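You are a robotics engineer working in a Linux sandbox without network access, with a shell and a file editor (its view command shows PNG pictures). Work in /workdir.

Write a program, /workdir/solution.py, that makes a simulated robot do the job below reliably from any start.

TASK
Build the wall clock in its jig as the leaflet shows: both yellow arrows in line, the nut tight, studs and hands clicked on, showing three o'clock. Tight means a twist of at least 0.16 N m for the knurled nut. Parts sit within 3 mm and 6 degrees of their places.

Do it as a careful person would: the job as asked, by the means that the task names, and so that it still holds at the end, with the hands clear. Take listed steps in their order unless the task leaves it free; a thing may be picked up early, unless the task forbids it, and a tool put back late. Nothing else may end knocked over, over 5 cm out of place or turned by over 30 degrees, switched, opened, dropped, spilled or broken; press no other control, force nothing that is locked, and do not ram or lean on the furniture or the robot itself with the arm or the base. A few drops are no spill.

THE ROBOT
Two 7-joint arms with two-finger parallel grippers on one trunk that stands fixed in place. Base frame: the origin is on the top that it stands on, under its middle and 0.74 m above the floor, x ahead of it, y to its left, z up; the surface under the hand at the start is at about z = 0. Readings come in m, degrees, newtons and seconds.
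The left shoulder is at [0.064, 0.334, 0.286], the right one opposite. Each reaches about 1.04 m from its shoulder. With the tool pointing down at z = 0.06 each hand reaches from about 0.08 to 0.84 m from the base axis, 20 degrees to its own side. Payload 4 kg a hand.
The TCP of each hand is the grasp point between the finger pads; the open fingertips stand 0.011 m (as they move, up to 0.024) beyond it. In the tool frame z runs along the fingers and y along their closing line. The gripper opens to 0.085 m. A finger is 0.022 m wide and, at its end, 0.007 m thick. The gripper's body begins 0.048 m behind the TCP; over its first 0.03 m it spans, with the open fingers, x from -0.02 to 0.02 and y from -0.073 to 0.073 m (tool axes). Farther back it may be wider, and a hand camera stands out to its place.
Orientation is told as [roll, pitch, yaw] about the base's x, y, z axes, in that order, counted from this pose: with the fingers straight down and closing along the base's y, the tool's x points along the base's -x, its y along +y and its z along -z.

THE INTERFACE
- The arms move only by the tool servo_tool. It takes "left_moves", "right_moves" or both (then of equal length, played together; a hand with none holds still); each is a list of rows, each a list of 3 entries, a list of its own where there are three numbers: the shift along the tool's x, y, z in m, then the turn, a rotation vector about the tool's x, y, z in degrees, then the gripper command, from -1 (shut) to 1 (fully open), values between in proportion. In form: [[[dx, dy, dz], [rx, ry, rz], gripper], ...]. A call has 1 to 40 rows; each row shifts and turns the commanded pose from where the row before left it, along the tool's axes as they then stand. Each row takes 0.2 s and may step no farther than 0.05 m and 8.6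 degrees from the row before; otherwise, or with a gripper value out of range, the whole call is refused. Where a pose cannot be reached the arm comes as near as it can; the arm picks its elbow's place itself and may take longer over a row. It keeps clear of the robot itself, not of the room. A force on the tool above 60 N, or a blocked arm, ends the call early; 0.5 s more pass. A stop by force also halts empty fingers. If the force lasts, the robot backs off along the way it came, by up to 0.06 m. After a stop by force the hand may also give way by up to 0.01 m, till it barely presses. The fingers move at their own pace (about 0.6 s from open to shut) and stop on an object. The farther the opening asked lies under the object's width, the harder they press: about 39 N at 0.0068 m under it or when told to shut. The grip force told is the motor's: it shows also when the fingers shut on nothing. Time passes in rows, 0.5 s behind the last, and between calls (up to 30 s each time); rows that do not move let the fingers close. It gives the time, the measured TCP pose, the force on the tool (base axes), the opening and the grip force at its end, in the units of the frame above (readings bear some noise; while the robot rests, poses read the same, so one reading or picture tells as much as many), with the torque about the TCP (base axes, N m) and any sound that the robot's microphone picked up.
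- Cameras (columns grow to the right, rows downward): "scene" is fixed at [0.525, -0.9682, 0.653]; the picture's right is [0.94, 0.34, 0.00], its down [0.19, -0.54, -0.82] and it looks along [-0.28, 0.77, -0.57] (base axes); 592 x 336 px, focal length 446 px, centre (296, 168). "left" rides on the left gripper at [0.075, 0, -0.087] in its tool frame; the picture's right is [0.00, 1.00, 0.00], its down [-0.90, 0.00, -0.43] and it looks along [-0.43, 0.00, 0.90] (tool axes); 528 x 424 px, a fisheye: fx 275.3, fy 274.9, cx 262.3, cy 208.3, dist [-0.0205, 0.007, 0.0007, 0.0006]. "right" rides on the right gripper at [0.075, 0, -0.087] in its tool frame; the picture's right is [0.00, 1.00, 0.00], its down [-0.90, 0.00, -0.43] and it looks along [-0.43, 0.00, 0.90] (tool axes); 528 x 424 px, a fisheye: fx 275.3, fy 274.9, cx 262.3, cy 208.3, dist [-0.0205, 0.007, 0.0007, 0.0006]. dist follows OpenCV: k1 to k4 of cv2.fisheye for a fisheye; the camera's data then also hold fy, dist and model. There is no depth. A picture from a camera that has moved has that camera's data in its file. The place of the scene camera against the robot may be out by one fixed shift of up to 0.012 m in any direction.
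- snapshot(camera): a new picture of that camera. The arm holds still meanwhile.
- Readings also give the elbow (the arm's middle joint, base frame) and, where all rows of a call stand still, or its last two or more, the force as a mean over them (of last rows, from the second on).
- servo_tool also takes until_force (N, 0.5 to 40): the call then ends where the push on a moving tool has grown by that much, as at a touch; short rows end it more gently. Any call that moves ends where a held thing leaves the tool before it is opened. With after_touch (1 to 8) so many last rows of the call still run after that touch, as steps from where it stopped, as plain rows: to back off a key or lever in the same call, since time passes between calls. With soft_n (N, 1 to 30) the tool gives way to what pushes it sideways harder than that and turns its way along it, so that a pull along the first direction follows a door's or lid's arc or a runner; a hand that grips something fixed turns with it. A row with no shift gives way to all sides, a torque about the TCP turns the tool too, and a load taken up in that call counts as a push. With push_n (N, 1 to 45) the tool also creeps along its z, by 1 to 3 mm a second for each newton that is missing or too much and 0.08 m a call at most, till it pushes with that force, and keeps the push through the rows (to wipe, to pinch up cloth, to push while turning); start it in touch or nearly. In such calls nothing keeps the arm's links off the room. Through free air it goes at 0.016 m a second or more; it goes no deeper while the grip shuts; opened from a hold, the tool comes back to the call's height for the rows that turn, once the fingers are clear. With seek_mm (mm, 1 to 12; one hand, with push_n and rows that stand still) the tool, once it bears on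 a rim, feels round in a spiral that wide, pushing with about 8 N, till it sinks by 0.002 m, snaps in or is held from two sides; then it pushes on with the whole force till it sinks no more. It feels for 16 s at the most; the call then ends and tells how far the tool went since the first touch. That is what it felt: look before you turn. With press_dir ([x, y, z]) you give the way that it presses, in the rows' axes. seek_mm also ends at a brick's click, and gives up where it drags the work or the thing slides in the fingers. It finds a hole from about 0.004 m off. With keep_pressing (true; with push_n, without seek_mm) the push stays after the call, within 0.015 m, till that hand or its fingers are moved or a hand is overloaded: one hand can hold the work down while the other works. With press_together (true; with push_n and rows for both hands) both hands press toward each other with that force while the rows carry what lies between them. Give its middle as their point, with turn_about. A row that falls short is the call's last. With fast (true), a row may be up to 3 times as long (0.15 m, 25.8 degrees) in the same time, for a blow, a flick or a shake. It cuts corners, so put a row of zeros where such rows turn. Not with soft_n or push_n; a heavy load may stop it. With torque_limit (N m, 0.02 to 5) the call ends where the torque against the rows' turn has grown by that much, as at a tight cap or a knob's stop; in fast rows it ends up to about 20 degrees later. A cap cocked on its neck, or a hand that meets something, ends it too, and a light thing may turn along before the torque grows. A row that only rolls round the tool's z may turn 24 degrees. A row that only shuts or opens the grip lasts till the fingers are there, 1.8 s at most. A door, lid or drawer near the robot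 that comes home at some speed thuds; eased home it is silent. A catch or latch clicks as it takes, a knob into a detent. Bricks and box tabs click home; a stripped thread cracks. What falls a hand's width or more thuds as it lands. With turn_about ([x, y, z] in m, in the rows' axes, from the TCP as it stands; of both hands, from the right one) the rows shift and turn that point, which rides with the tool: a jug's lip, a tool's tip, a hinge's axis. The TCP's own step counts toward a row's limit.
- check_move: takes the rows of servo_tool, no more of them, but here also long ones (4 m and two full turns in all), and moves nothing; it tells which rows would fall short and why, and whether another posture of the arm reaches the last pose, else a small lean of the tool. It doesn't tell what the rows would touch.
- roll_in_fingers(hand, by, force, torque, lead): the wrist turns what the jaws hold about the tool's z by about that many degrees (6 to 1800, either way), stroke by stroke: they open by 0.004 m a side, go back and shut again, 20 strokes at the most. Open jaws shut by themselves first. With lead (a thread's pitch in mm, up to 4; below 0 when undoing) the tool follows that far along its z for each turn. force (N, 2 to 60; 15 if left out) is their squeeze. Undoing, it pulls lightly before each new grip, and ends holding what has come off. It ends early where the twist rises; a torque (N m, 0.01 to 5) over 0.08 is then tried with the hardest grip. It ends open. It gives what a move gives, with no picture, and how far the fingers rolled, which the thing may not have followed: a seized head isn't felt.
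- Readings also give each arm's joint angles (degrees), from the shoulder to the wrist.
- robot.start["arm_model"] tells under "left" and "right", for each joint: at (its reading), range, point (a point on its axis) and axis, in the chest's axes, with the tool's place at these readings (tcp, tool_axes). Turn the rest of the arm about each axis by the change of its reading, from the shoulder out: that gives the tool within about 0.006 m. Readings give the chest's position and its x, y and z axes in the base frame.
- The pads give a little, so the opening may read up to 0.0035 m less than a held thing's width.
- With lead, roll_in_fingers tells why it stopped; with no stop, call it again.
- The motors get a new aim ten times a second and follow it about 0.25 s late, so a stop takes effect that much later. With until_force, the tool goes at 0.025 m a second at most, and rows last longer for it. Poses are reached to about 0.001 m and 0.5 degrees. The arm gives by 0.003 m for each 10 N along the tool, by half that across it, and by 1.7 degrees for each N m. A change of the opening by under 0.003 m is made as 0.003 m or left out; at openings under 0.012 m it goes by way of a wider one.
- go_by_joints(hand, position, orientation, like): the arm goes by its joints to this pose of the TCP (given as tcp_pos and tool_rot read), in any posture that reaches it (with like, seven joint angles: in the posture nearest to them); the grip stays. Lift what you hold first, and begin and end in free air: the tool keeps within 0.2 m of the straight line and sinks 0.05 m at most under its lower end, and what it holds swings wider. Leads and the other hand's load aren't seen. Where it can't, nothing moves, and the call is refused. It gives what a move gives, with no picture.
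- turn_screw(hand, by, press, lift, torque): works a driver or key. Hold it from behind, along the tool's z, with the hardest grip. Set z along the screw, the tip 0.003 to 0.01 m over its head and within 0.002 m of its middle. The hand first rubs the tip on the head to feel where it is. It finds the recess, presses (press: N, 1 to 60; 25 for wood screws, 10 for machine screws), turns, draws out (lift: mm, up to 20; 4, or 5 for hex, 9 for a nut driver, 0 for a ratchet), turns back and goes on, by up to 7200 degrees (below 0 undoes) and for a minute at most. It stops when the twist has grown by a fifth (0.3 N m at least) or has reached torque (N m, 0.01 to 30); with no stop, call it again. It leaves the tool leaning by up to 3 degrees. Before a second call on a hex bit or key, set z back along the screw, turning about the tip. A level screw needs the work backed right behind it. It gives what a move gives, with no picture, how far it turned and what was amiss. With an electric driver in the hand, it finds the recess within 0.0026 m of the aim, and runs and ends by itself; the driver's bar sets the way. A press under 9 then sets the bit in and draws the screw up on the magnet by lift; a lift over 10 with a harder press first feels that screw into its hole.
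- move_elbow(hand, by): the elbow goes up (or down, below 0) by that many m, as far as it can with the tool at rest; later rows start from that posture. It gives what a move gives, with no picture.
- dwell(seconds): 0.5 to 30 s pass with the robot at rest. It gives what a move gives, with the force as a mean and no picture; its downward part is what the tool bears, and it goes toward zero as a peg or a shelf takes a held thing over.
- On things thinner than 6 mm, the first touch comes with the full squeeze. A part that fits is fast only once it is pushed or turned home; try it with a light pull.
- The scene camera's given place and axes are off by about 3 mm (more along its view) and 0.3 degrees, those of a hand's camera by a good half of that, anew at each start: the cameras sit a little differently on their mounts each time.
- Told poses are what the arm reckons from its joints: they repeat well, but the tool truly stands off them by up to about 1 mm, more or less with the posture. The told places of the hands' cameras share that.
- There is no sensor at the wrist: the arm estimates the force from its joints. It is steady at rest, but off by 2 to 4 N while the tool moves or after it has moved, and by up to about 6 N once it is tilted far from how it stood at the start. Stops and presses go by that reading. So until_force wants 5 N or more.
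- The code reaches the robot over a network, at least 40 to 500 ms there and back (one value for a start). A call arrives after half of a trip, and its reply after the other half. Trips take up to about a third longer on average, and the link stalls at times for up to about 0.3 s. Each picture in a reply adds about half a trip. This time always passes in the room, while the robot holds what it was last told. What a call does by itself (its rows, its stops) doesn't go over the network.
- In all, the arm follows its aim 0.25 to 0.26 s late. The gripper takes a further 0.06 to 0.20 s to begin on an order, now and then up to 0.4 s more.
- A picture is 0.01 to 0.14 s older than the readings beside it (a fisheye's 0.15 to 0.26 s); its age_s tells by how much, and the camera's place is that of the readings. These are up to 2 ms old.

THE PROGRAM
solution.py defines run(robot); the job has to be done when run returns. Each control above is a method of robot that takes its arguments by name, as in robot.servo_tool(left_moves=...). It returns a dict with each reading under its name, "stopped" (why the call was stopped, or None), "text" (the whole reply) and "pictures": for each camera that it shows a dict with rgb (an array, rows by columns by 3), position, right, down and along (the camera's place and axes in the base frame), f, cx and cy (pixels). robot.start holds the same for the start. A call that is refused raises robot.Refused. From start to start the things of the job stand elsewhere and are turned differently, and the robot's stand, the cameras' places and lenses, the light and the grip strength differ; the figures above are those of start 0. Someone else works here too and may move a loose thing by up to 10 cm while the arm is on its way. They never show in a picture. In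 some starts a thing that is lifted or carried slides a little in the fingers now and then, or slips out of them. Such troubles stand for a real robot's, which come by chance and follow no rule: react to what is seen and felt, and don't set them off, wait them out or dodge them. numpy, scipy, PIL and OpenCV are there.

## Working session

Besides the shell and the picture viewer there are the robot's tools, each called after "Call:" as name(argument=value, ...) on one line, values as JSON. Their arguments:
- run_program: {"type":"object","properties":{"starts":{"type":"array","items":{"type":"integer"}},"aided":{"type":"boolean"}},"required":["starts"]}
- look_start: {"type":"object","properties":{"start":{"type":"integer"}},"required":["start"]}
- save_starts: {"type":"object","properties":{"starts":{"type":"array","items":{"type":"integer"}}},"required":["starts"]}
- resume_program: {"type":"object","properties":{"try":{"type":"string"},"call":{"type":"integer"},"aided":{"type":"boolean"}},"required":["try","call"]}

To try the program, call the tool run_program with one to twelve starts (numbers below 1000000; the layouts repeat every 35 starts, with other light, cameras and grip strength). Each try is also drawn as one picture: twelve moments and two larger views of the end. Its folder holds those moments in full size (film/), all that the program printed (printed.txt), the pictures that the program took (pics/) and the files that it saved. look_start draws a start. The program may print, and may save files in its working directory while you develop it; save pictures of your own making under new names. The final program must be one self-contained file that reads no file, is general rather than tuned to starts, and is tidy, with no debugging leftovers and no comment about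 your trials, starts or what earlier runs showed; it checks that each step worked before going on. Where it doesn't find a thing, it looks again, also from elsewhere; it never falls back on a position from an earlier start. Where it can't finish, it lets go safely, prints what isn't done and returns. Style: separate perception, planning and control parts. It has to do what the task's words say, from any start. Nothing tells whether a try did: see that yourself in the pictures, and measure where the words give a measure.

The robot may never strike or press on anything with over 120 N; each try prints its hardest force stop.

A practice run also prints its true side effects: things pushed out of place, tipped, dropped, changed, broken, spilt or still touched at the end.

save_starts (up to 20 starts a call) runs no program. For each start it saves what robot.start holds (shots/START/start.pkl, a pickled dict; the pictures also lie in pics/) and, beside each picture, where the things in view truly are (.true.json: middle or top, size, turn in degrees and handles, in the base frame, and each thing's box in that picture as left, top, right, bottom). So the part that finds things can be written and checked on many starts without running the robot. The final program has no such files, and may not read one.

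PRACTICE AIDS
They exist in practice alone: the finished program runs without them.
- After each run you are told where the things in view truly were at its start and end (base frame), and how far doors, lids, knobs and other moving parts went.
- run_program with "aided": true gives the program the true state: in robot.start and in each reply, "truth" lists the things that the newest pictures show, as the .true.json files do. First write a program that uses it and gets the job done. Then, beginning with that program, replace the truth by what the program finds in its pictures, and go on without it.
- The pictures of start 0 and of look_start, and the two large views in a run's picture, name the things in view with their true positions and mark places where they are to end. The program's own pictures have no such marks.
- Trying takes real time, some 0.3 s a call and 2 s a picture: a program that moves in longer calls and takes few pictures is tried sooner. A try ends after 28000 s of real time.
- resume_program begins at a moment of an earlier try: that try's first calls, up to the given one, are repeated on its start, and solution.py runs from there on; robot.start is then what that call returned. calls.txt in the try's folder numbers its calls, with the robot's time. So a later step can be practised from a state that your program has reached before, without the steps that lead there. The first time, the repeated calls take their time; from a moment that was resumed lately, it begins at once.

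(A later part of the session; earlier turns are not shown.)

```bash
cd /workdir; cat src/50_scene.py src/60_kinematics.py
```

```text
# ======================================================================================
# Perception: what is known of the scene
# ======================================================================================

class Part:
    """A part with its pose. Trust is how well pictures bore it out; it sinks as tries on it fail."""

    def __init__(self, kind, pose, trust=1.0, measured=True):
        self.kind, self.pose, self.trust, self.measured = kind, pose, trust, measured

    @property
    def body(self):
        return self.kind.shape, self.pose

    @property
    def middle(self):
        return self.pose.apply(self.kind.middle)

    def covers(self, point, eye):
        """Whether the part lies on the line of sight through a point."""
        beyond = point + unit(point - eye) * 0.03
        return self.kind.shape.hides(self.pose.local(eye), self.pose.local([beyond]), 2.2 * MM)[0]


class Scene:
    """The fixtures, the parts that lie about, and the parts that are built in."""

    def __init__(self):
        self.jig = None
        self.room = [(TABLE, Pose()), (UNSEEN, Pose()), *TRUNK]
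        self.fixtures = []
        self.loose = []
        self.built = []

    def furnish(self, jig, leaflet):
        self.jig = jig
        self.room = [(TABLE, Pose()), (LEAFLET_STAND, leaflet), (SURROUNDINGS, Pose(leaflet.p, jig.R)), *TRUNK]
        self.fixtures = [(JIG, jig)]

    def lying(self, kind):
        """The loose parts of a kind, the most trusted first."""
        return sorted((part for part in self.loose if part.kind is kind), key=lambda part: -part.trust)

    def wanted(self, kind):
        """How many parts of a kind are still to be built in."""
        return kind.count - sum(part.kind is kind for part in self.built)

    def missing(self, kind):
        """How many of the wanted parts of a kind haven't been found for sure."""
        return max(0, self.wanted(kind) - sum(part.trust > kind.least_score + 0.08 for part in self.lying(kind)))

    def supports(self):
        """What small parts may lie on or be hidden by."""
        return self.fixtures + [part.body for part in self.built + self.lying(DISC_KIND)]

    def screens(self):
        """What stands high enough to hide parts from above."""
        return self.room[1:] + [body for body in self.supports() if body[0] not in (TRAY, RACK)]

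    def bodies(self, but=None):
        return self.room + self.fixtures + [part.body for part in self.built + self.loose if part is not but]

    def ground(self, points):
        """The height of what lies under each point."""
        tops = [(shape.top_under(pose.local(points)), pose.p[2]) for shape, pose in self.supports()]
        return np.max([np.where(top > 0, top + level, 0.0) for top, level in tops], 0)

    def settled(self, kind, pose):
        """A measured pose, lowered or raised onto what the part nearly rests on."""
        feet = pose.apply(kind.feet)
        gap = (feet[:, 2] - self.ground(feet)).min()
        return pose.raised(-gap) if abs(gap) < 2.6 * MM else pose

    @property
    def base(self):
        """What the next parts are built onto: the movement, and later the disc."""
        return [part for part in self.built if part.kind in (MOVEMENT_KIND, DISC_KIND)][-1]

    def refit_clock(self, view, screens=()):
        """Follows the clock, which has some play in its jig, in a picture; tells whether that showed it."""
        base = self.base
        height = DISC_LEVEL if base.kind is DISC_KIND else POCKET_FLOOR
        guess = Pose.level([*base.pose.p[:2], height * MM], base.pose.yaw)
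        screens = [*screens, *(part.body for part in self.built if part is not base)]
        fit = max((fit_outline(base.kind.shape, guess, [view], (3, 3, 0.7), (0.1, 0.1, 3), screens=screens,
                               reaches=(reach, 0.6 * reach, 3, 2, 1.5, 1.5)) for reach in (4, 12)),
                  key=lambda fit: fit.score)
        if fit.score > 0.35:
            motion = fit.pose @ base.pose.inverse()
            for part in self.built:
                part.pose = motion @ part.pose
        return fit.score > 0.35

    def confirm(self, part, view):
        """Brings a loose part's pose up to date from one picture; tells whether it is still there."""
        look = CloseLook([view], self.supports())
        fit = max((look.judge(part.kind, fit_outline(
            part.kind.shape, part.pose, [view], (2, 2, 0.1), (0.1, 0.1, 8), reaches=(reach, 3, 2, 1.5, 1.5),
            screens=self.supports(), tint=part.kind.finish.tint).pose) for reach in (3, 7)), key=lambda fit: fit.score)
        part.measured = fit.score > max(0.8 * part.kind.least_score, 0.6 * part.trust)
        if part.measured:
            part.pose = fit.pose
        return part.measured

    def find_on_seat(self, kind, seat, view):
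        """The best fit for a part that sits on its seat or stands straight above it."""
        look = CloseLook([view], self.supports())
        play = 2.5 if kind is MOVEMENT_KIND else 0.4
        return max((look.judge(kind, fit_outline(
            kind.shape, seat.raised(height * MM), [view], (play, play, 1), (0.3, 0.3, 4), screens=self.supports(),
            reaches=(2 + 2 * play, 3, 2, 1.5, 1.5), tint=kind.finish.tint).pose)
            for height in range(0, 3 if kind is MOVEMENT_KIND else 24, 2)), key=lambda fit: fit.score)

    def take_stock(self, views, place, radius):
        """Brings the list of loose parts round a place into line with close pictures of it."""
        look, eye = CloseLook(views, self.supports()), views[0].camera.p
        plan = Plan(views[0], place, radius + 0.045, self.room[1:])

        def within(point, slack=0.0):
            return apart(point, place) < radius + slack and all(
                view.shows(point[None] + unit(view.camera.p - point) * 0.016, self.screens())[0] for view in views)

        def clash(part, others):
            return any(part.covers(other.middle, eye) or other.covers(part.middle, eye) for other in others)

        stale = [part for part in self.loose if part.kind is not DISC_KIND and within(part.middle)]
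        self.loose = [part for part in self.loose if part not in stale]
        taken = [part for part in self.loose + self.built if part.kind not in (DISC_KIND, MOVEMENT_KIND)]
        taken += self.lying(MOVEMENT_KIND)
        found = []
        for kind in filter(self.missing, SMALL_KINDS):
            fits = [look.judge(kind, look.refine(kind, part.pose)) for part in stale if part.kind is kind]
            for match in plan.matches(kind.shape, kind.middle, usual_rests(kind), kind.finish, kind.count + 2):
                middle = match.pose.apply(kind.middle)
                plain = [part for _, part in found if part.trust > 0.55 and part.kind.radius > 1.3 * kind.radius]
                if (match.score > 0.3 and within(middle, 0.008)
                        and not any(part.covers(middle, eye) for part in taken + plain)):
                    fits.append(look.recognise(kind, match.pose))
            found += [(look.merit(kind, fit), Part(kind, self.settled(kind, fit.pose), fit.score))
                      for fit in fits if fit.score > kind.least_score]
        for _, part in sorted(found, key=lambda entry: -entry[0]):
            if not clash(part, taken):
                taken.append(part)
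                self.loose.append(part)


def measure_load(view, load):
    """A held part's pose in the tool frame, as it shows between the fingers."""
    look = CloseLook([view], [])
    guess = view.tool @ load.pose
    middle = guess.apply(load.kind.middle)
    fits = [look.judge(load.kind, fit_outline(
        load.kind.shape, guess.turned(turn(view.tool.R[:, 1], tip), middle), [view], (2, 0.4, 0.3), (0.4, 1.5, 3),
        view.tool.R, (reach, 3, 2, 1.5, 1.5), tint=load.kind.finish.tint).pose) for reach in (3, 7) for tip in (0,)]
    best = max(fits, key=lambda fit: fit.score)
    return Fit(view.tool.inverse() @ best.pose, best.score)


class Survey:
    """Pictures from high up of the table round a place, and the spots in them that may hold a part."""

    SHARP = 1.75 * MM

    def __init__(self, scene, centre, radius):
        self.scene, self.centre, self.radius = scene, centre, radius
        self.views, self.aims, self.checked = [], [], []
        self._matches = functools.lru_cache(maxsize=None)(self._match)
        self._plans = functools.lru_cache(maxsize=None)(self._redraw)

    def next_aim(self):
        """Where to point the camera next; None once all has been seen."""
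        ticks = np.arange(-self.radius, self.radius, 0.03)
        cells = np.stack(np.meshgrid(self.centre[0] + ticks, self.centre[1] + ticks, [0.012]), -1).reshape(-1, 3)
        cells = cells[(apart(cells, self.centre) < self.radius) & (cells[:, 0] > -0.05)]
        for shape, pose in self.scene.room[1:] + self.scene.supports():
            for height in (0.006, 0.045):
                cells = cells[shape.distance(pose.local(cells + Z * height)) > 4 * MM]
        for aim in self.aims:
            cells = cells[apart(cells, aim) > 0.07]
        for view in self.views:
            near = np.linalg.norm(cells - view.camera.p, axis=1) < self.SHARP * view.focal[0]
            cells = cells[~(view.shows(cells, self.scene.screens()) & near)]
        if not len(cells):
            return None
        worth = np.exp(-(apart(cells, self.centre) / (0.6 * self.radius)) ** 2)
        gain = np.exp(-(apart(cells[:, None], cells) / 0.13) ** 2) @ worth
        self.aims.append(cells[gain.argmax()] * [1.0, 1.0, 0.0])
        return self.aims[-1]

    def _redraw(self, view):
        plans = [Plan(view, view.at_height(view.centre - [0, 60], 0.012), 0.33, self.scene.screens())]
        if self.scene.built:
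            top = self.scene.ground(self.scene.jig.apply([[0.04, 0.0, 0.075]]))[0]
            plans.append(Plan(view, self.scene.jig.p + Z * (top + 0.006), 0.1, self.scene.room[1:]))
        return plans

    def _match(self, view, kind):
        matches = [match for plan in self._plans(view)
                   for match in plan.matches(kind.shape, kind.middle, usual_rests(kind), kind.finish, 6 + kind.count)]
        if kind in STUD_KINDS:
            return matches
        look = CloseLook([view], [])
        return [Fit(match.pose, (match.score + look.judge(kind, look.refine(kind, match.pose)).score) / 2)
                for match in matches]

    def best_sighting(self, kind):
        """The most promising place for a part that hasn't had a close look yet, with its score."""
        known = [part for part in self.scene.loose + self.scene.built if part.kind in SMALL_KINDS]
        sightings = [(match.score, match.pose.apply(kind.middle), view)
                     for view in self.views for match in self._matches(view, kind)]
        for score, place, view in sorted(sightings, key=lambda sighting: -sighting[0]):
            if (apart(place, self.centre) < self.radius and all(apart(place, spot) > 0.025 for spot in self.checked)
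                    and not any(part.covers(place, view.camera.p) for part in known)):
                return score, place
        return 0.0, None


# ======================================================================================
# Planning: kinematics, clearance and routes
# ======================================================================================

JOINT_MARGIN = 3.0
CRUISE_HEIGHTS = (0.15, 0.25, 0.36)
SIGHT = np.array([-np.sin(np.radians(13.0)), 0.0, np.cos(np.radians(13.0))])


def tool_down(camera_side, lean=0.0):
    """The tool's axes with the fingers down, leaning toward the side on which the camera rides."""
    return turn(Z, camera_side + 180.0) @ DOWN @ turn(Y, lean)


def viewpoint(target, distance, axes):
    """The tool's pose from which its camera sees a target clear of the fingers."""
    return Pose(target - axes @ (MOUNT.p + distance * SIGHT), axes)


class Chain:
    """The joints of one arm (degrees), from the shoulder to the wrist."""

    def __init__(self, start, hand):
        model = start["arm_model"][hand]
        chest = Pose(start["chest position"], orthonormal(np.array(start["chest axes"], float).T))
        self.limits = np.array(model["range"], float)
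        self._anchor(chest @ Pose(model["tcp"], orthonormal(np.array(model["tool_axes"], float).T)),
                     chest.apply(model["point"]), unit(np.array(model["axis"], float) @ chest.R.T))
        self._anchor(*self.forward(-np.array(model["at"], float)))
        self.shoulder = np.r_[self.points[0, :2], self.points[1, 2]]
        self.upper, self.lower = np.diff(self.points[1::2, 2])
        self.wrist_to_tool = self.tool.p[2] - self.points[5, 2]
        self.senses = np.sign(self.axes.sum(1))

    def _anchor(self, tool, points, axes):
        self.tool, self.points, self.axes = tool, points, axes
        self.spin = np.cross(np.eye(3)[None], axes[:, None])
        self.spin_twice = self.spin @ self.spin

    def forward(self, joints):
        """The tool's pose, a point on each joint's axis, and these axes."""
        angles = np.radians(joints)[:, None, None]
        steps = np.eye(3) + np.sin(angles) * self.spin + (1 - np.cos(angles)) * self.spin_twice
        rotation, shift = np.eye(3), np.zeros(3)
        points, axes = np.empty((7, 3)), np.empty((7, 3))
        for i, step in enumerate(steps):
            points[i], axes[i] = rotation @ self.points[i] + shift, rotation @ self.axes[i]
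            rotation = rotation @ step
            shift = points[i] - rotation @ self.points[i]
        return Pose(shift, rotation) @ self.tool, points, axes

    def margin(self, joints):
        return float(np.minimum(joints - self.limits[:, 0], self.limits[:, 1] - joints).min())

    def track(self, joints, goal):
        """The joints that reach a near goal with the least motion, as the arm does it; else None."""
        for _ in range(12):
            tool, points, axes = self.forward(joints)
            swing = goal.R @ tool.R.T
            error = np.r_[goal.p - tool.p, 0.15 * (swing - swing.T)[(2, 0, 1), (1, 2, 0)]]
            if np.linalg.norm(error) < 0.3 * MM:
                return joints if self.margin(joints) >= JOINT_MARGIN else None
            jacobian = np.vstack([np.cross(axes, tool.p - points).T, 0.3 * axes.T])
            step = np.degrees(jacobian.T @ np.linalg.solve(jacobian @ jacobian.T + 1e-5 * np.eye(6), error))
            joints = joints + step * min(1.0, 15.0 / np.abs(step).max())
        return None

    def follow(self, joints, goals):
        """The postures along straight tool moves through the goals; None if the arm can't follow."""
        trail, here = [], self.forward(joints)[0]
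        for goal in goals:
            distance, angle = here.gap(goal)
            count = int(max(distance / 0.025, angle / 10.0)) + 1
            for share in np.arange(1, count + 1) / count:
                before, joints = joints, self.track(joints, here.toward(goal, share))
                if joints is None or np.abs(joints - before).max() > 25.0:
                    return None
                trail.append(joints)
            here = goal
        return trail

    def _rough_postures(self, goal, swivel):
        reach = goal.p - goal.axis * self.wrist_to_tool - self.shoulder
        cosine = (reach @ reach - self.upper ** 2 - self.lower ** 2) / (2 * self.upper * self.lower)
        if abs(cosine) >= 1.0:
            return
        elbow = np.degrees(np.arccos(cosine))
        folded = turn(Z, swivel) @ (self.upper * Z + self.lower * turn(Y, elbow) @ Z)
        ahead = reach[0] ** 2 + reach[1] ** 2 - folded[1] ** 2
        if ahead <= 0.0:
            return
        lean = np.degrees(np.arctan2(np.sqrt(ahead), reach[2]) - np.arctan2(folded[0], folded[2]))
        base = wrap(heading(reach) - heading([np.sqrt(ahead), folded[1]]))
        forearm = turn(Z, base) @ turn(Y, lean) @ turn(Z, swivel) @ turn(Y, elbow)
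        wrist = forearm.T @ goal.R @ self.tool.R.T
        bend = angle_between(wrist[:, 2], Z)
        for sense in (1.0, -1.0):
            roll = heading(sense * wrist[:, 2])
            spin = heading((turn(Y, -sense * bend) @ turn(Z, -roll) @ wrist)[:, 0])
            yield np.array([base, lean, swivel, elbow, roll, sense * bend, spin]) * self.senses

    def strain(self, joints):
        """How awkward a posture is: twisted limbs and joints near their stops."""
        room = np.minimum(joints - self.limits[:, 0], self.limits[:, 1] - joints)
        return float((joints[2] / 60) ** 2 + (joints[4] / 130) ** 2 + (np.maximum(0.0, 1 - room / 20) ** 2).sum() * 2)

    def effort(self, joints, posture):
        """What it costs to go from one posture into another."""
        return self.strain(posture) + float(np.abs(posture - joints).max()) / 150.0

    def postures(self, goal, swivels=(0, 25, -25, 50, -50, 75, -75)):
        """Postures that put the tool at the goal, the easiest first."""
        rough = [joints for swivel in swivels for joints in self._rough_postures(goal, swivel)
                 if self.margin(joints) > 0.0]
        for joints in sorted(rough, key=self.strain):
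            exact = self.track(joints, goal)
            if exact is not None:
                yield exact

    @staticmethod
    def tucked(base, spin):
        """A posture with the hand high and drawn in."""
        return np.array([base, -25.0, 0.0, 68.0, 0.0, 108.0, np.clip(spin, -160.0, 160.0)])

    def limbs(self, joints):
        """The tool's pose and points along the middle of the arm's links."""
        tool, points, _ = self.forward(joints)
        corners = np.array([points[1], points[3], points[5], tool.p - tool.axis * 0.19])
        shares = np.linspace(0.0, 1.0, 9)[1:, None, None]
        return tool, (corners[:-1] + (corners[1:] - corners[:-1]) * shares).reshape(-1, 3)

    def bodies(self, joints, radius=56):
        """The arm as an obstacle."""
        tool, points, _ = self.forward(joints)
        corners = [points[1], points[3], points[5], tool.p - tool.axis * 0.15]
        return [*(upright(pair, radius) for pair in zip(corners, corners[1:])), (hand_bulk(), tool)]


@functools.lru_cache(maxsize=None)
def hand_bulk():
    return Shape(finger_solids(FULL_OPENING, 42, 10) + palm_solids(FULL_OPENING, 15), spacing=500)


@functools.lru_cache(maxsize=None)
def _hand_probes(opening_mm, margin, closing):
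    opening = opening_mm * MM
    fingers = [solid.skin(3 if solid.high > 0 else 8) for solid in finger_solids(opening, closing, margin)]
    return np.vstack(fingers + [solid.skin(14) for solid in palm_solids(opening, margin + 3)])


def hand_probes(opening, margin, closing=0.0):
    """Points on the hand's surface (tool frame), grown by a margin, with the pads swept inward by closing (mm)."""
    return _hand_probes(round(opening / MM), margin, closing)


def touches(points, bodies, radius=0.0):
    """Whether any point comes within the radius of any body (shape, pose)."""
    middle = points.mean(0)
    spread = np.linalg.norm(points - middle, axis=1).max() + radius
    for shape, pose in bodies:
        centre = pose.local(middle)
        if (centre < shape.low - spread).any() or (centre > shape.high + spread).any():
            continue
        local = pose.local(points)
        near = local[((local > shape.low - radius) & (local < shape.high + radius)).all(1)]
        if len(near) and shape.distance(near).min() < radius:
            return True
    return False


class Mover:
    """An arm with its hand and load among obstacles."""

    LINK_RADIUS, LINK_MARGIN = 0.054, 0.008
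    TRAVEL_MARGIN = 0.008

    def __init__(self, chain, bodies, probes):
        self.chain, self.bodies, self.probes = chain, bodies, probes
        self.column = upright([chain.shoulder - Z * 0.09, chain.shoulder + Z * 0.06], 75)

    def hand_fits(self, tool, margin=0.0, probes=None):
        return not touches(tool.apply(self.probes if probes is None else probes), [*self.bodies, self.column], margin)

    def links_fit(self, joints, margin=LINK_MARGIN):
        return not touches(self.chain.limbs(joints)[1], self.bodies, self.LINK_RADIUS + margin)

    def fits(self, joints):
        return self.links_fit(joints) and self.hand_fits(self.chain.forward(joints)[0], self.TRAVEL_MARGIN)

    def can_go_on(self, joints, onward, margin=LINK_MARGIN):
        trail = self.chain.follow(joints, onward)
        return trail is not None and all(self.links_fit(posture, margin) for posture in [joints, *trail])

    def posture_for(self, goal, onward=()):
        """A free posture at the goal from which the tool can move on through further poses."""
        for joints in itertools.islice(self.chain.postures(goal), 6):
            if self.can_go_on(joints, onward):
                return joints
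        return None

    def _sweep(self, joints, target):
        """The legs and postures of a move by joints, cut up so that the tool keeps near its line."""
        count = int(np.abs(target - joints).max() / 5.0) + 2
        trail = list(np.linspace(joints, target, count + 1))
        places = np.array([self.chain.forward(posture)[0].p for posture in trail])
        stray = np.linalg.norm(places - np.linspace(places[0], places[-1], len(places)), axis=1).max()
        if stray < 0.15 and places[:, 2].min() > min(places[0, 2], places[-1, 2]) - 0.035:
            return [target], trail[1:]
        (first_legs, first), (last_legs, last) = (self._sweep(*ends) for ends in (
            (joints, trail[count // 2]), (trail[count // 2], target)))
        return first_legs + last_legs, first + last

    def _trace(self, joints, stops):
        """Checks a way through poses (straight moves) and postures (moves by joints)."""
        legs, trail = [], [joints]
        for stop in stops:
            if isinstance(stop, Pose):
                new_legs, part = [stop], self.chain.follow(trail[-1], [stop])
            else:
                new_legs, part = self._sweep(trail[-1], stop)
            if part is None:
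                return None, None
            legs, trail = legs + new_legs, trail + part
        return legs, trail

    def is_free(self, trail):
        """Whether a trail of postures is clear of everything, with room to spare away from its ends."""
        tools = [self.chain.forward(joints)[0] for joints in trail]
        for joints, tool in zip(trail[1:], tools[1:]):
            from_ends = min(np.linalg.norm(tool.p - end.p) for end in (tools[0], tools[-1]))
            if not (self.hand_fits(tool, min(self.TRAVEL_MARGIN, from_ends / 8)) and self.links_fit(joints, 0.0)):
                return False
        return True

    def route(self, joints, posture, onward=(), exact=False):
        """Legs (poses for straight moves, postures for moves by joints) to a posture's pose, or None.

        Unless exact, the arm may arrive in another posture that serves as well.
        """
        here, goal = self.chain.forward(joints)[0], self.chain.forward(posture)[0]

        def above(pose, height):
            return pose.raised(max(0.0, height - pose.p[2]))

        def ways():
            for height in () if exact else (0.0, *CRUISE_HEIGHTS[:2]):
                yield [above(here, height), above(goal, height), goal]
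            climbs = [self.chain.follow(posture, [above(goal, height)]) for height in (0.0, *CRUISE_HEIGHTS)]
            ends = [(above(here, rise), climb[-1]) for rise in (0.0, *CRUISE_HEIGHTS) for climb in climbs if climb]
            ends.sort(key=lambda end: end[0].p[2] + self.chain.forward(end[1])[0].p[2])
            tucked = [self.chain.tucked(end[0], end[6]) for end in (joints, posture)]
            for via, (rise, fall) in itertools.product(([], tucked[1:], tucked[:1], tucked), ends):
                yield [rise, *via, fall, goal]
            chance = np.random.default_rng(0)
            for _ in range(150):
                rise, fall = ends[chance.integers(len(ends))]
                via = [(end + tuck) / 2 + chance.normal(0, 25, 7) for end, tuck in zip((joints, posture), tucked)]
                if min(map(self.chain.margin, via)) > JOINT_MARGIN and all(map(self.fits, via)):
                    yield [rise, *via, fall, goal]

        for stops in ways():
            legs, trail = self._trace(joints, stops)
            if (trail and self.chain.strain(trail[-1]) < self.chain.strain(posture) + 0.5
                    and self.can_go_on(trail[-1], onward, 0.002) and self.is_free(trail)):
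                return legs
        return None
```

```bash
cd /workdir; cat src/65_grasps.py
```

```text
# ======================================================================================
# Planning: grasps and places
# ======================================================================================

STAND_OFF = 0.045
LIFT = 0.05
PAD_CLEARANCE = 0.8 * MM
MAX_LEAN, MAX_INCLINE = 63.0, 36.0
TOPPLING = 55
JIG_SHADOW = 0.12


class Grip:
    """A way to hold a part: closing lines, the width along them, and a patch for the pads to cover (mm)."""

    def __init__(self, lines, width, patch, least_cover, squeeze=99.0, cost=0.0):
        self.lines, self.width, self.patch = lines, width * MM, np.array(patch) * MM
        self.least_cover, self.clench, self.cost = least_cover, max(0.0, width - squeeze) * MM, cost
        self.centre = self.patch.mean(0)


def along_axis(low, high):
    return np.linspace(low * Z, high * Z, 19)


def across_axis(radius, height):
    return [np.r_[spot, height] for share in (0.5, 1.0) for spot in circle(radius * share, sides=10)]


AROUND = [direction(angle) for angle in range(0, 360, 15)]
END_GRIP = Grip([Z, -Z], 15.5, across_axis(2.2, 1.25), 0.95, cost=1.0)
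HUB_GRIPS = [Grip([direction(angle) for angle in (90, 270, 75, 105, 255, 285)], 14.0, along_axis(1, 7), 0.55),
             Grip([Z, -Z], 7.0, across_axis(6, 3.5), 0.3, cost=0.5)]
GRIPS = {MOVEMENT_KIND: [Grip(AROUND[::6], 55.6, along_axis(8, 16), 0.75, squeeze=18)],
         RUBBER_KIND: [Grip(AROUND, 26.0, along_axis(-1.7, 2), 0.2, squeeze=3)],
         STEEL_KIND: [Grip(AROUND, 22.8, along_axis(-1.3, 1.6), 0.15, squeeze=3)],
         NUT_KIND: [Grip(AROUND, 23.2, along_axis(1.5, 7), 0.6, squeeze=3)],
         GOLD_KIND: [Grip(AROUND, 17.6, along_axis(0, 9), 0.4), END_GRIP],
         WHITE_KIND: [Grip(AROUND, 11.8, along_axis(0, 9), 0.4), END_GRIP],
         HOUR_KIND: HUB_GRIPS, MINUTE_KIND: HUB_GRIPS}


class Grasp:
    """The tool's pose in a part's frame, and the room (m) that each open pad leaves."""

    def __init__(self, grip, tool, spare):
        self.grip, self.tool, self.spare = grip, tool, spare
        self.opening = grip.width + 2 * spare
        self.probes = hand_probes(self.opening, 0.8, spare / MM)

    @property
    def slant(self):
        return angle_between(-self.tool.axis, Z)

    def pad_corners(self):
        """The corners of the open fingertips, in the part's frame."""
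        return self.tool.apply([[x * PAD_HALF_WIDTH, side * (self.opening / 2 + y), fingertip(self.grip.width)]
                                for x in (-1, 1) for side in (-1, 1) for y in (0.0, 7.5 * MM)])


def backed(tool, distance):
    return tool.shifted(-tool.axis * distance)


def tidy_pose(kind, pose):
    """The same pose of a round part with its upper face as z and its y axis level."""
    if kind.two_sided and pose.tilt > 90:
        pose = pose @ Pose(2 * kind.middle, turn(X, 180))
    return Pose(pose.p, turn(Z, heading(pose.axis)) @ turn(Y, pose.tilt)) if kind.spins else pose


class Load:
    """A part in a hand, with its pose in the tool frame."""

    def __init__(self, kind, grasp, pose):
        """The pads have centred the part and squared it to their closing line."""
        self.kind, self.grasp = kind, grasp
        centre = pose.apply(grasp.grip.centre)
        self.place(pose.turned(shortest_turn(pose.R @ grasp.tool.R[:, 1], Y), centre).shifted(-centre[1] * Y))

    def place(self, pose):
        self.pose, self.grasp = pose, Grasp(self.grasp.grip, pose.inverse(), self.grasp.spare)


class Seat:
    """A part's place in the clock: on the jig for the movement, else on the movement or the disc.

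    In mm from the seat: the pads stay above floor, and below catch a part can no longer miss its way.
    The tool slants by no more than slant.
    """

    LIMITS = {MOVEMENT_KIND: (8.5, 2.5, 5), DISC_KIND: (0.0, 0.0, 0), RUBBER_KIND: (-4.5, 16.0, 40),
              STEEL_KIND: (-4.5, 6.0, 40), NUT_KIND: (1.0, 9.0, 3), GOLD_KIND: (2.0, 4.0, 15),
              WHITE_KIND: (2.0, 4.0, 15), HOUR_KIND: (1.0, 4.0, 15), MINUTE_KIND: (1.0, 4.0, 15)}

    def __init__(self, scene, kind, offset, yaw=0.0, name=None):
        self.scene, self.kind, self.name = scene, kind, name or kind.name
        self.offset = Pose.level(np.array(offset) * MM, yaw)
        floor, catch, self.slant = self.LIMITS[kind]
        self.floor, self.catch = floor * MM, catch * MM
        self.on_shaft = kind is not MOVEMENT_KIND and kind not in STUD_KINDS
        self.clicks = kind in STUD_KINDS + HAND_KINDS

    @property
    def pose(self):
        if self.kind is DISC_KIND:
            return Pose([*self.scene.base.pose.p[:2], DISC_LEVEL * MM], self.scene.jig.R)
        return (self.scene.jig if self.kind is MOVEMENT_KIND else self.scene.base.pose) @ self.offset

    @property
    def clearance(self):
        """How high over the seat the held part begins to feel its way down."""
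        if self.on_shaft:
            return (SHAFT_TOP + 3) * MM - self.pose.p[2]
        return 0.012 if self.kind is MOVEMENT_KIND else 0.009

    @property
    def hover(self):
        """How high over the seat the held part is looked at."""
        return self.clearance + 0.012 if self.on_shaft else 0.035

    def lean(self, axes):
        """How far the tool leans here if it holds the part with these axes; None if it can't."""
        slant = angle_between(-axes[:, 2], Z)
        return slant if slant <= self.slant else None

    def suits(self, grasp):
        """Whether a part can still be put in that has shifted in the fingers."""
        return grasp.slant < self.slant + 6 and grasp.pad_corners()[:, 2].min() > self.floor - 2.5 * MM

    def bears(self, part):
        """Whether a loose part stands on the seat, or over it, so that it only has to be driven home."""
        return (self.kind is not MOVEMENT_KIND and apart(part.pose.p, self.pose.p) < 3.5 * MM
                and self.kind.turn_between(part.pose, self.pose) < (15 if self.kind.spins else 5))

    def drop(self, grasp):
        """How far above the seat the part is let go, so that the pads stay clear."""
        return max(0.0, PAD_CLEARANCE - grasp.pad_corners()[:, 2].min())

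    def tools(self, grasp):
        spins = range(0, 360, 20) if self.kind.spins else [0]
        return [[(self.pose @ Pose.level(np.zeros(3), spin) @ grasp.tool).raised(self.drop(grasp)) for spin in spins]]


def leaflet_steps(scene):
    """The seats in the order in which the leaflet fills them."""
    hours = sorted(HOUR_SPOTS, key=lambda hour: (hour % 3 > 0, hour % 12))
    studs = [Seat(scene, WHITE_KIND if hour % 3 else GOLD_KIND, HOUR_SPOTS[hour] + Z * DISC_THICKNESS,
                  name=f"stud at {hour}") for hour in hours]
    return [Seat(scene, MOVEMENT_KIND, Z * POCKET_FLOOR), Seat(scene, RUBBER_KIND, Z * MOVEMENT_HEIGHT),
            Seat(scene, DISC_KIND, Z * 0), Seat(scene, STEEL_KIND, Z * DISC_THICKNESS), Seat(scene, NUT_KIND, Z * 15.3),
            *studs, Seat(scene, HOUR_KIND, Z * 24.4, yaw=-90.0), Seat(scene, MINUTE_KIND, Z * 32.2)]


class Rest:
    """Free spots on the table where a part may be left with a given tilt; with None, as it lies now."""

    hover = 0.035

    def __init__(self, scene, part, tilt):
        self.scene, self.part, self.tilt = scene, part, tilt
        self.now_up = part.pose.R[2]
        self.floor = part.kind.shape.low[2] + PAD_CLEARANCE if tilt == 0 else -1.0

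    def spots(self):
        scene, here = self.scene, self.part.middle * [1.0, 1.0, 0.0]
        standing = [pose.apply(shape.vertices()) for shape, pose in scene.fixtures + TRUNK]
        standing += [part.middle[None] for part in scene.loose if part.pose.p[2] < 0.02]
        table = cv2.convexHull(np.vstack(standing)[:, :2].astype(np.float32))
        ticks = np.arange(-0.45, 0.45, 0.02)
        spots = np.stack(np.meshgrid(ticks, ticks, [0.0]), -1).reshape(-1, 3) + scene.jig.p
        spots = spots[[cv2.pointPolygonTest(table, tuple(spot[:2]), False) > 0 for spot in spots]]
        stays = self.tilt is not None and self.part.pose.tilt - self.tilt > 20 and self.part.middle[2] < 0.02
        spots = np.vstack([here, spots]) if stays else spots[apart(spots, here) > 0.04]
        room = self.part.kind.radius + 0.03
        for shape, pose in scene.bodies(but=self.part)[1:]:
            for height in (0.005, 0.055):
                spots = spots[shape.distance(pose.local(spots + Z * height)) > room]
        spots = spots[(apart(spots, scene.jig.p) > JIG_SHADOW + room) & (spots[:, 0] > 0.1)]
        chosen = []
        for spot in spots[np.argsort(apart(spots, here) + 0.5 * apart(spots, scene.jig.p))]:
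            if len(chosen) < 8 and all(apart(spot, other) > 0.06 for other in chosen):
                chosen.append(spot)
        return chosen

    def _up(self, axes):
        """The direction in the part's frame that is to point up."""
        if self.tilt is None:
            return self.now_up
        return turn(np.cross(Z, -axes[:, 2]) + 1e-9 * X, self.tilt) @ Z

    def lean(self, axes):
        up = self._up(axes)
        lean = angle_between(up, -axes[:, 2])
        return lean if lean <= MAX_LEAN and abs(angle_between(up, axes[:, 1]) - 90) <= MAX_INCLINE else None

    def tools(self, grasp):
        kind, up = self.part.kind, self._up(grasp.tool.R)
        lowest = min((kind.shape.vertices() @ up).min(), (grasp.pad_corners() @ up).min() - 0.5 * MM)
        pose = Pose(np.zeros(3), shortest_turn(up, Z))
        pose = pose.shifted(-pose.apply(kind.middle) * [1.0, 1.0, 0.0] - Z * lowest)
        return [[Pose.level(spot, spin) @ pose @ grasp.tool for spin in range(0, 360, 20)] for spot in self.spots]


def ways_to_rest(scene, part):
    """How a part can be brought nearer to standing free and upright, the best way first."""
    tilts = [0, 90] if part.kind in STUD_KINDS else [0, TOPPLING, 90]
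    return [Rest(scene, part, tilt) for tilt in [*(t for t in tilts if t == 0 or t < part.pose.tilt - 20), None]]


class Transfer:
    """Which arm takes a part with which grasp, from which posture, and to what goal."""

    def __init__(self, part, grasp, goal, arm, posture, cost):
        self.part, self.grasp, self.goal, self.arm, self.posture, self.cost = part, grasp, goal, arm, posture, cost


class GraspPlanner:
    """Chooses how a part is taken, so that it can be put where it is to go."""

    SIDES, DEPTHS = np.meshgrid(np.arange(-12, 12.1, 0.5) * MM, np.arange(-3, 8.1, 0.25) * MM)

    def __init__(self, crew):
        self.crew, self.scene = crew, crew.scene
        self.failed = []

    def _stigma(self, tool):
        """What it costs to try much the same grasp as one that failed."""
        return 1.5 * sum(tool.gap(other)[0] < 0.012 and tool.gap(other)[1] < 25 for other in self.failed)

    @staticmethod
    def _tool_axes(pose, line):
        """The ways (in the part's frame) in which the tool may stand with its pads closing along a line."""
        up = pose.R[2]
        if abs(angle_between(up, line) - 90) > MAX_INCLINE:
            return []
        down = unit(line * (line @ up) - up)
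        approaches = [turn(line, lean) @ down for lean in (0, 12, -12, 28, -28, 45, -45, 60, -60)]
        if abs(line[2]) < 0.01 and pose.tilt < 55:
            approaches = [-Z, *(approach for approach in approaches if angle_between(approach, -Z) > 6)]
        return [np.array([np.cross(line, approach), line, approach]).T for approach in approaches]

    def _place_pads(self, pose, grip, axes, floor, spare):
        """Tool poses that cover enough of a patch with the fingertips above both floors, each with its cost.

        The first covers it best; the others keep the pads as far to either side as will do.
        """
        sides, depths = self.SIDES.ravel(), self.DEPTHS.ravel()
        patch = (grip.patch - grip.centre) @ axes
        cover = ((np.abs(patch[:, :1] - sides) < PAD_HALF_WIDTH - 0.8 * MM) & (patch[:, 2:] < depths)).mean(0)
        tips = grip.centre + np.outer(sides, axes[:, 0]) + np.outer(depths, axes[:, 2])
        half_span = grip.width / 2 + spare + 7.5 * MM
        ground = self.scene.ground(pose.apply(grip.centre + np.outer([-1, 1], axes[:, 1]) * (half_span - 6 * MM))).max()

        def lowest(up):
            return tips @ up - abs(axes[:, 0] @ up) * PAD_HALF_WIDTH - abs(axes[:, 1] @ up) * half_span

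        good = ((lowest(Z) >= floor - 1e-6) & (lowest(pose.R[2]) + pose.p[2] >= ground + PAD_CLEARANCE - 1e-6)
                & (cover >= grip.least_cover))
        chosen = []
        for aside in (0.0, 7 * MM, -7 * MM) if good.any() else ():
            best = np.argmax(np.where(good, cover - (40 if aside else 4) * np.abs(sides - aside) - 3 * depths, -9.0))
            if all(abs(sides[best] - sides[other]) > 2.5 * MM for other in chosen):
                chosen.append(best)
        return [(2 * (1 - cover[best]) + (best != chosen[0]), Pose(tips[best] - axes[:, 2] * fingertip(grip.width), axes))
                for best in chosen]

    def _grasps(self, part, goal, spare):
        """Grasps that suit a part and its goal, each with how awkward it is."""
        up = part.pose.R[2]
        for grip in GRIPS[part.kind]:
            for axes in (axes for line in grip.lines for axes in self._tool_axes(part.pose, line)):
                lean = goal.lean(axes)
                if lean is None:
                    continue
                sight = angle_between(axes @ MOUNT.axis, -up)
                angles = np.array([angle_between(axes[:, 2], -up) / 55, lean / (25 if isinstance(goal, Seat) else 55),
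                                   (angle_between(axes[:, 1], up) - 90) / 20, max(0.0, sight - 45) / 30])
                for cost, tool in self._place_pads(part.pose, grip, axes, goal.floor, spare):
                    yield grip.cost + angles @ angles + cost, Grasp(grip, tool, spare)

    @staticmethod
    def approach(mover, part, grasp):
        """The posture from which a grasp can be made and the part lifted without touching anything; or None."""
        tool = part.pose @ grasp.tool
        way = [*(backed(tool, back * MM) for back in (0, 1.5, 8, 18, 30, 45)), tool.raised(0.02), tool.raised(LIFT)]
        if not all(mover.hand_fits(pose, 0.0, grasp.probes) for pose in way):
            return None
        return mover.posture_for(backed(tool, STAND_OFF), [tool, tool.raised(LIFT)])

    def can_go_on(self, part):
        """Whether a hand could take a part as it lies and bring it nearer to its seat."""
        part.pose = tidy_pose(part.kind, part.pose)
        goal = Seat(self.scene, part.kind, Z * 0) if part.pose.tilt < 20 else ways_to_rest(self.scene, part)[-2]
        movers = [self.crew.planner(arm) for arm in self.crew.arms()]
        approaches = ((mover, grasp, self.approach(mover, part, grasp))
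                      for _, grasp in self._grasps(part, goal, 6 * MM) for mover in movers)
        return any(isinstance(goal, Seat) or self.landing(mover, goal, grasp, posture)
                   for mover, grasp, posture in approaches if posture is not None)

    @staticmethod
    def landing(mover, goal, grasp, joints, useful=lambda tool: True):
        """The easiest way from a posture to a goal: the cost, the posture above it and the tool's pose; or None."""
        start = mover.chain.forward(joints)[0]
        for rank, tools in enumerate(goal.tools(grasp)):
            options = []
            for tool in sorted(tools, key=lambda tool: start.gap(tool)[1]):
                above = tool.raised(goal.hover)
                if len(options) < 3 and all(mover.hand_fits(pose, 0.0, grasp.probes)
                                            for pose in (tool, backed(tool, 0.02).raised(0.015), above)):
                    posture = mover.posture_for(above, [tool])
                    if posture is not None and useful(tool):
                        options.append((mover.chain.effort(joints, posture) + 0.05 * rank, posture, tool))
            if options:
                return min(options, key=lambda option: option[0])
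        return None

    def _best(self, part, goal, arms):
        options = [(cost + toll + self._stigma(part.pose @ grasp.tool), grasp)
                   for spare, toll in ((6 * MM, 0.0), (3.5 * MM, 0.6), (2 * MM, 1.6))
                   for cost, grasp in self._grasps(part, goal, spare)]
        best = None
        for arm in arms:
            mover, tried = self.crew.planner(arm, but=part), 0
            for cost, grasp in sorted(options, key=lambda o: o[0] + arm.pose.gap(part.pose @ o[1].tool)[1] / 600):
                if tried == 8 or (best and cost + self.crew.toll(arm) + 0.15 > best.cost):
                    continue
                posture = self.approach(mover, part, grasp)
                if posture is None:
                    continue
                tried += 1
                landing = self.landing(mover, goal, grasp, posture)
                if landing and (not best or cost + self.crew.effort(arm, posture) + landing[0] < best.cost):
                    best = Transfer(part, grasp, goal, arm, posture, cost + self.crew.effort(arm, posture) + landing[0])
        return best

    def transfer(self, errands, arms=None):
        """The easiest transfer for the first errand (a part and a goal) that allows one; None if none does."""
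        for part, goal in errands:
            part.pose = tidy_pose(part.kind, part.pose)
            transfer = self._best(part, goal, arms or self.crew.arms())
            if transfer is not None:
                return transfer
        return None


class Straddle:
    """Two half open hands that straddle the disc's rim from opposite sides; the leader's camera rides inward."""

    OPENING = 0.06
    TOUCH = np.sqrt((DISC_RADIUS * MM) ** 2 - (OPENING / 2) ** 2) + PAD_HALF_WIDTH
    WIDE, BESIDE, TIGHT, HIGH = 0.03, 0.008, -0.007, 0.06
    CARRY = 0.105

    def __init__(self, leader, follower, side):
        self.arms, self.side = (leader, follower), side
        self.postures, self.cost = None, 0.0

    def tools(self, disc, gap):
        """Both tools' poses at a gap from the rim."""
        axes, height = tool_down(self.side + 180), Z * (1 * MM + fingertip(self.OPENING))
        return [disc @ Pose(sense * direction(self.side) * (self.TOUCH + gap) + height, axes) for sense in (1, -1)]

    def check(self, crew, disc, target):
        """Whether both arms can take the disc and carry it to the target; notes their first postures."""
        def at(pose, height):
            return pose.raised(height - pose.p[2])

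        stops = [(disc.pose.raised(self.HIGH), self.WIDE), (disc.pose, self.BESIDE), (at(disc.pose, self.CARRY), 0.0),
                 (at(target, self.CARRY), 0.0), (target.raised(-0.002), self.TIGHT), (target, self.BESIDE)]
        paths = list(zip(*(self.tools(pose, gap) for pose, gap in stops)))
        movers = [Mover(arm.chain, crew.scene.bodies(but=disc), hand_probes(self.OPENING, 1.5)) for arm in self.arms]
        if not all(mover.hand_fits(tool) for mover, path in zip(movers, paths) for tool in path):
            return False
        self.postures = [mover.posture_for(path[0], path[1:]) for mover, path in zip(movers, paths)]
        if any(posture is None for posture in self.postures):
            return False
        ends = [arm.chain.follow(posture, path[1:])[-1] for arm, posture, path in zip(self.arms, self.postures, paths)]
        self.cost = sum(arm.chain.strain(joints) for pair in (self.postures, ends) for arm, joints in zip(self.arms, pair))
        return not any(touches(self.arms[0].chain.limbs(first)[1], self.arms[1].chain.bodies(second)[:3], 0.075)
                       for first, second in (self.postures, ends))


def plan_straddle(crew, disc, target):
    """The easiest way to carry the disc to its target, turning it as far toward the target's yaw as can be."""
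    swing = wrap(target.yaw - disc.pose.yaw)
    for most in (90, 60, 30, 0):
        goal = Pose.level(target.p, disc.pose.yaw + np.clip(swing, -most, most))
        options = [Straddle(*arms, side) for arms in (crew.arms(), crew.arms()[::-1]) for side in range(0, 360, 10)]
        options = [option for option in options if option.check(crew, disc, goal)]
        if options:
            return min(options, key=lambda option: option.cost), goal
    return None, None
```

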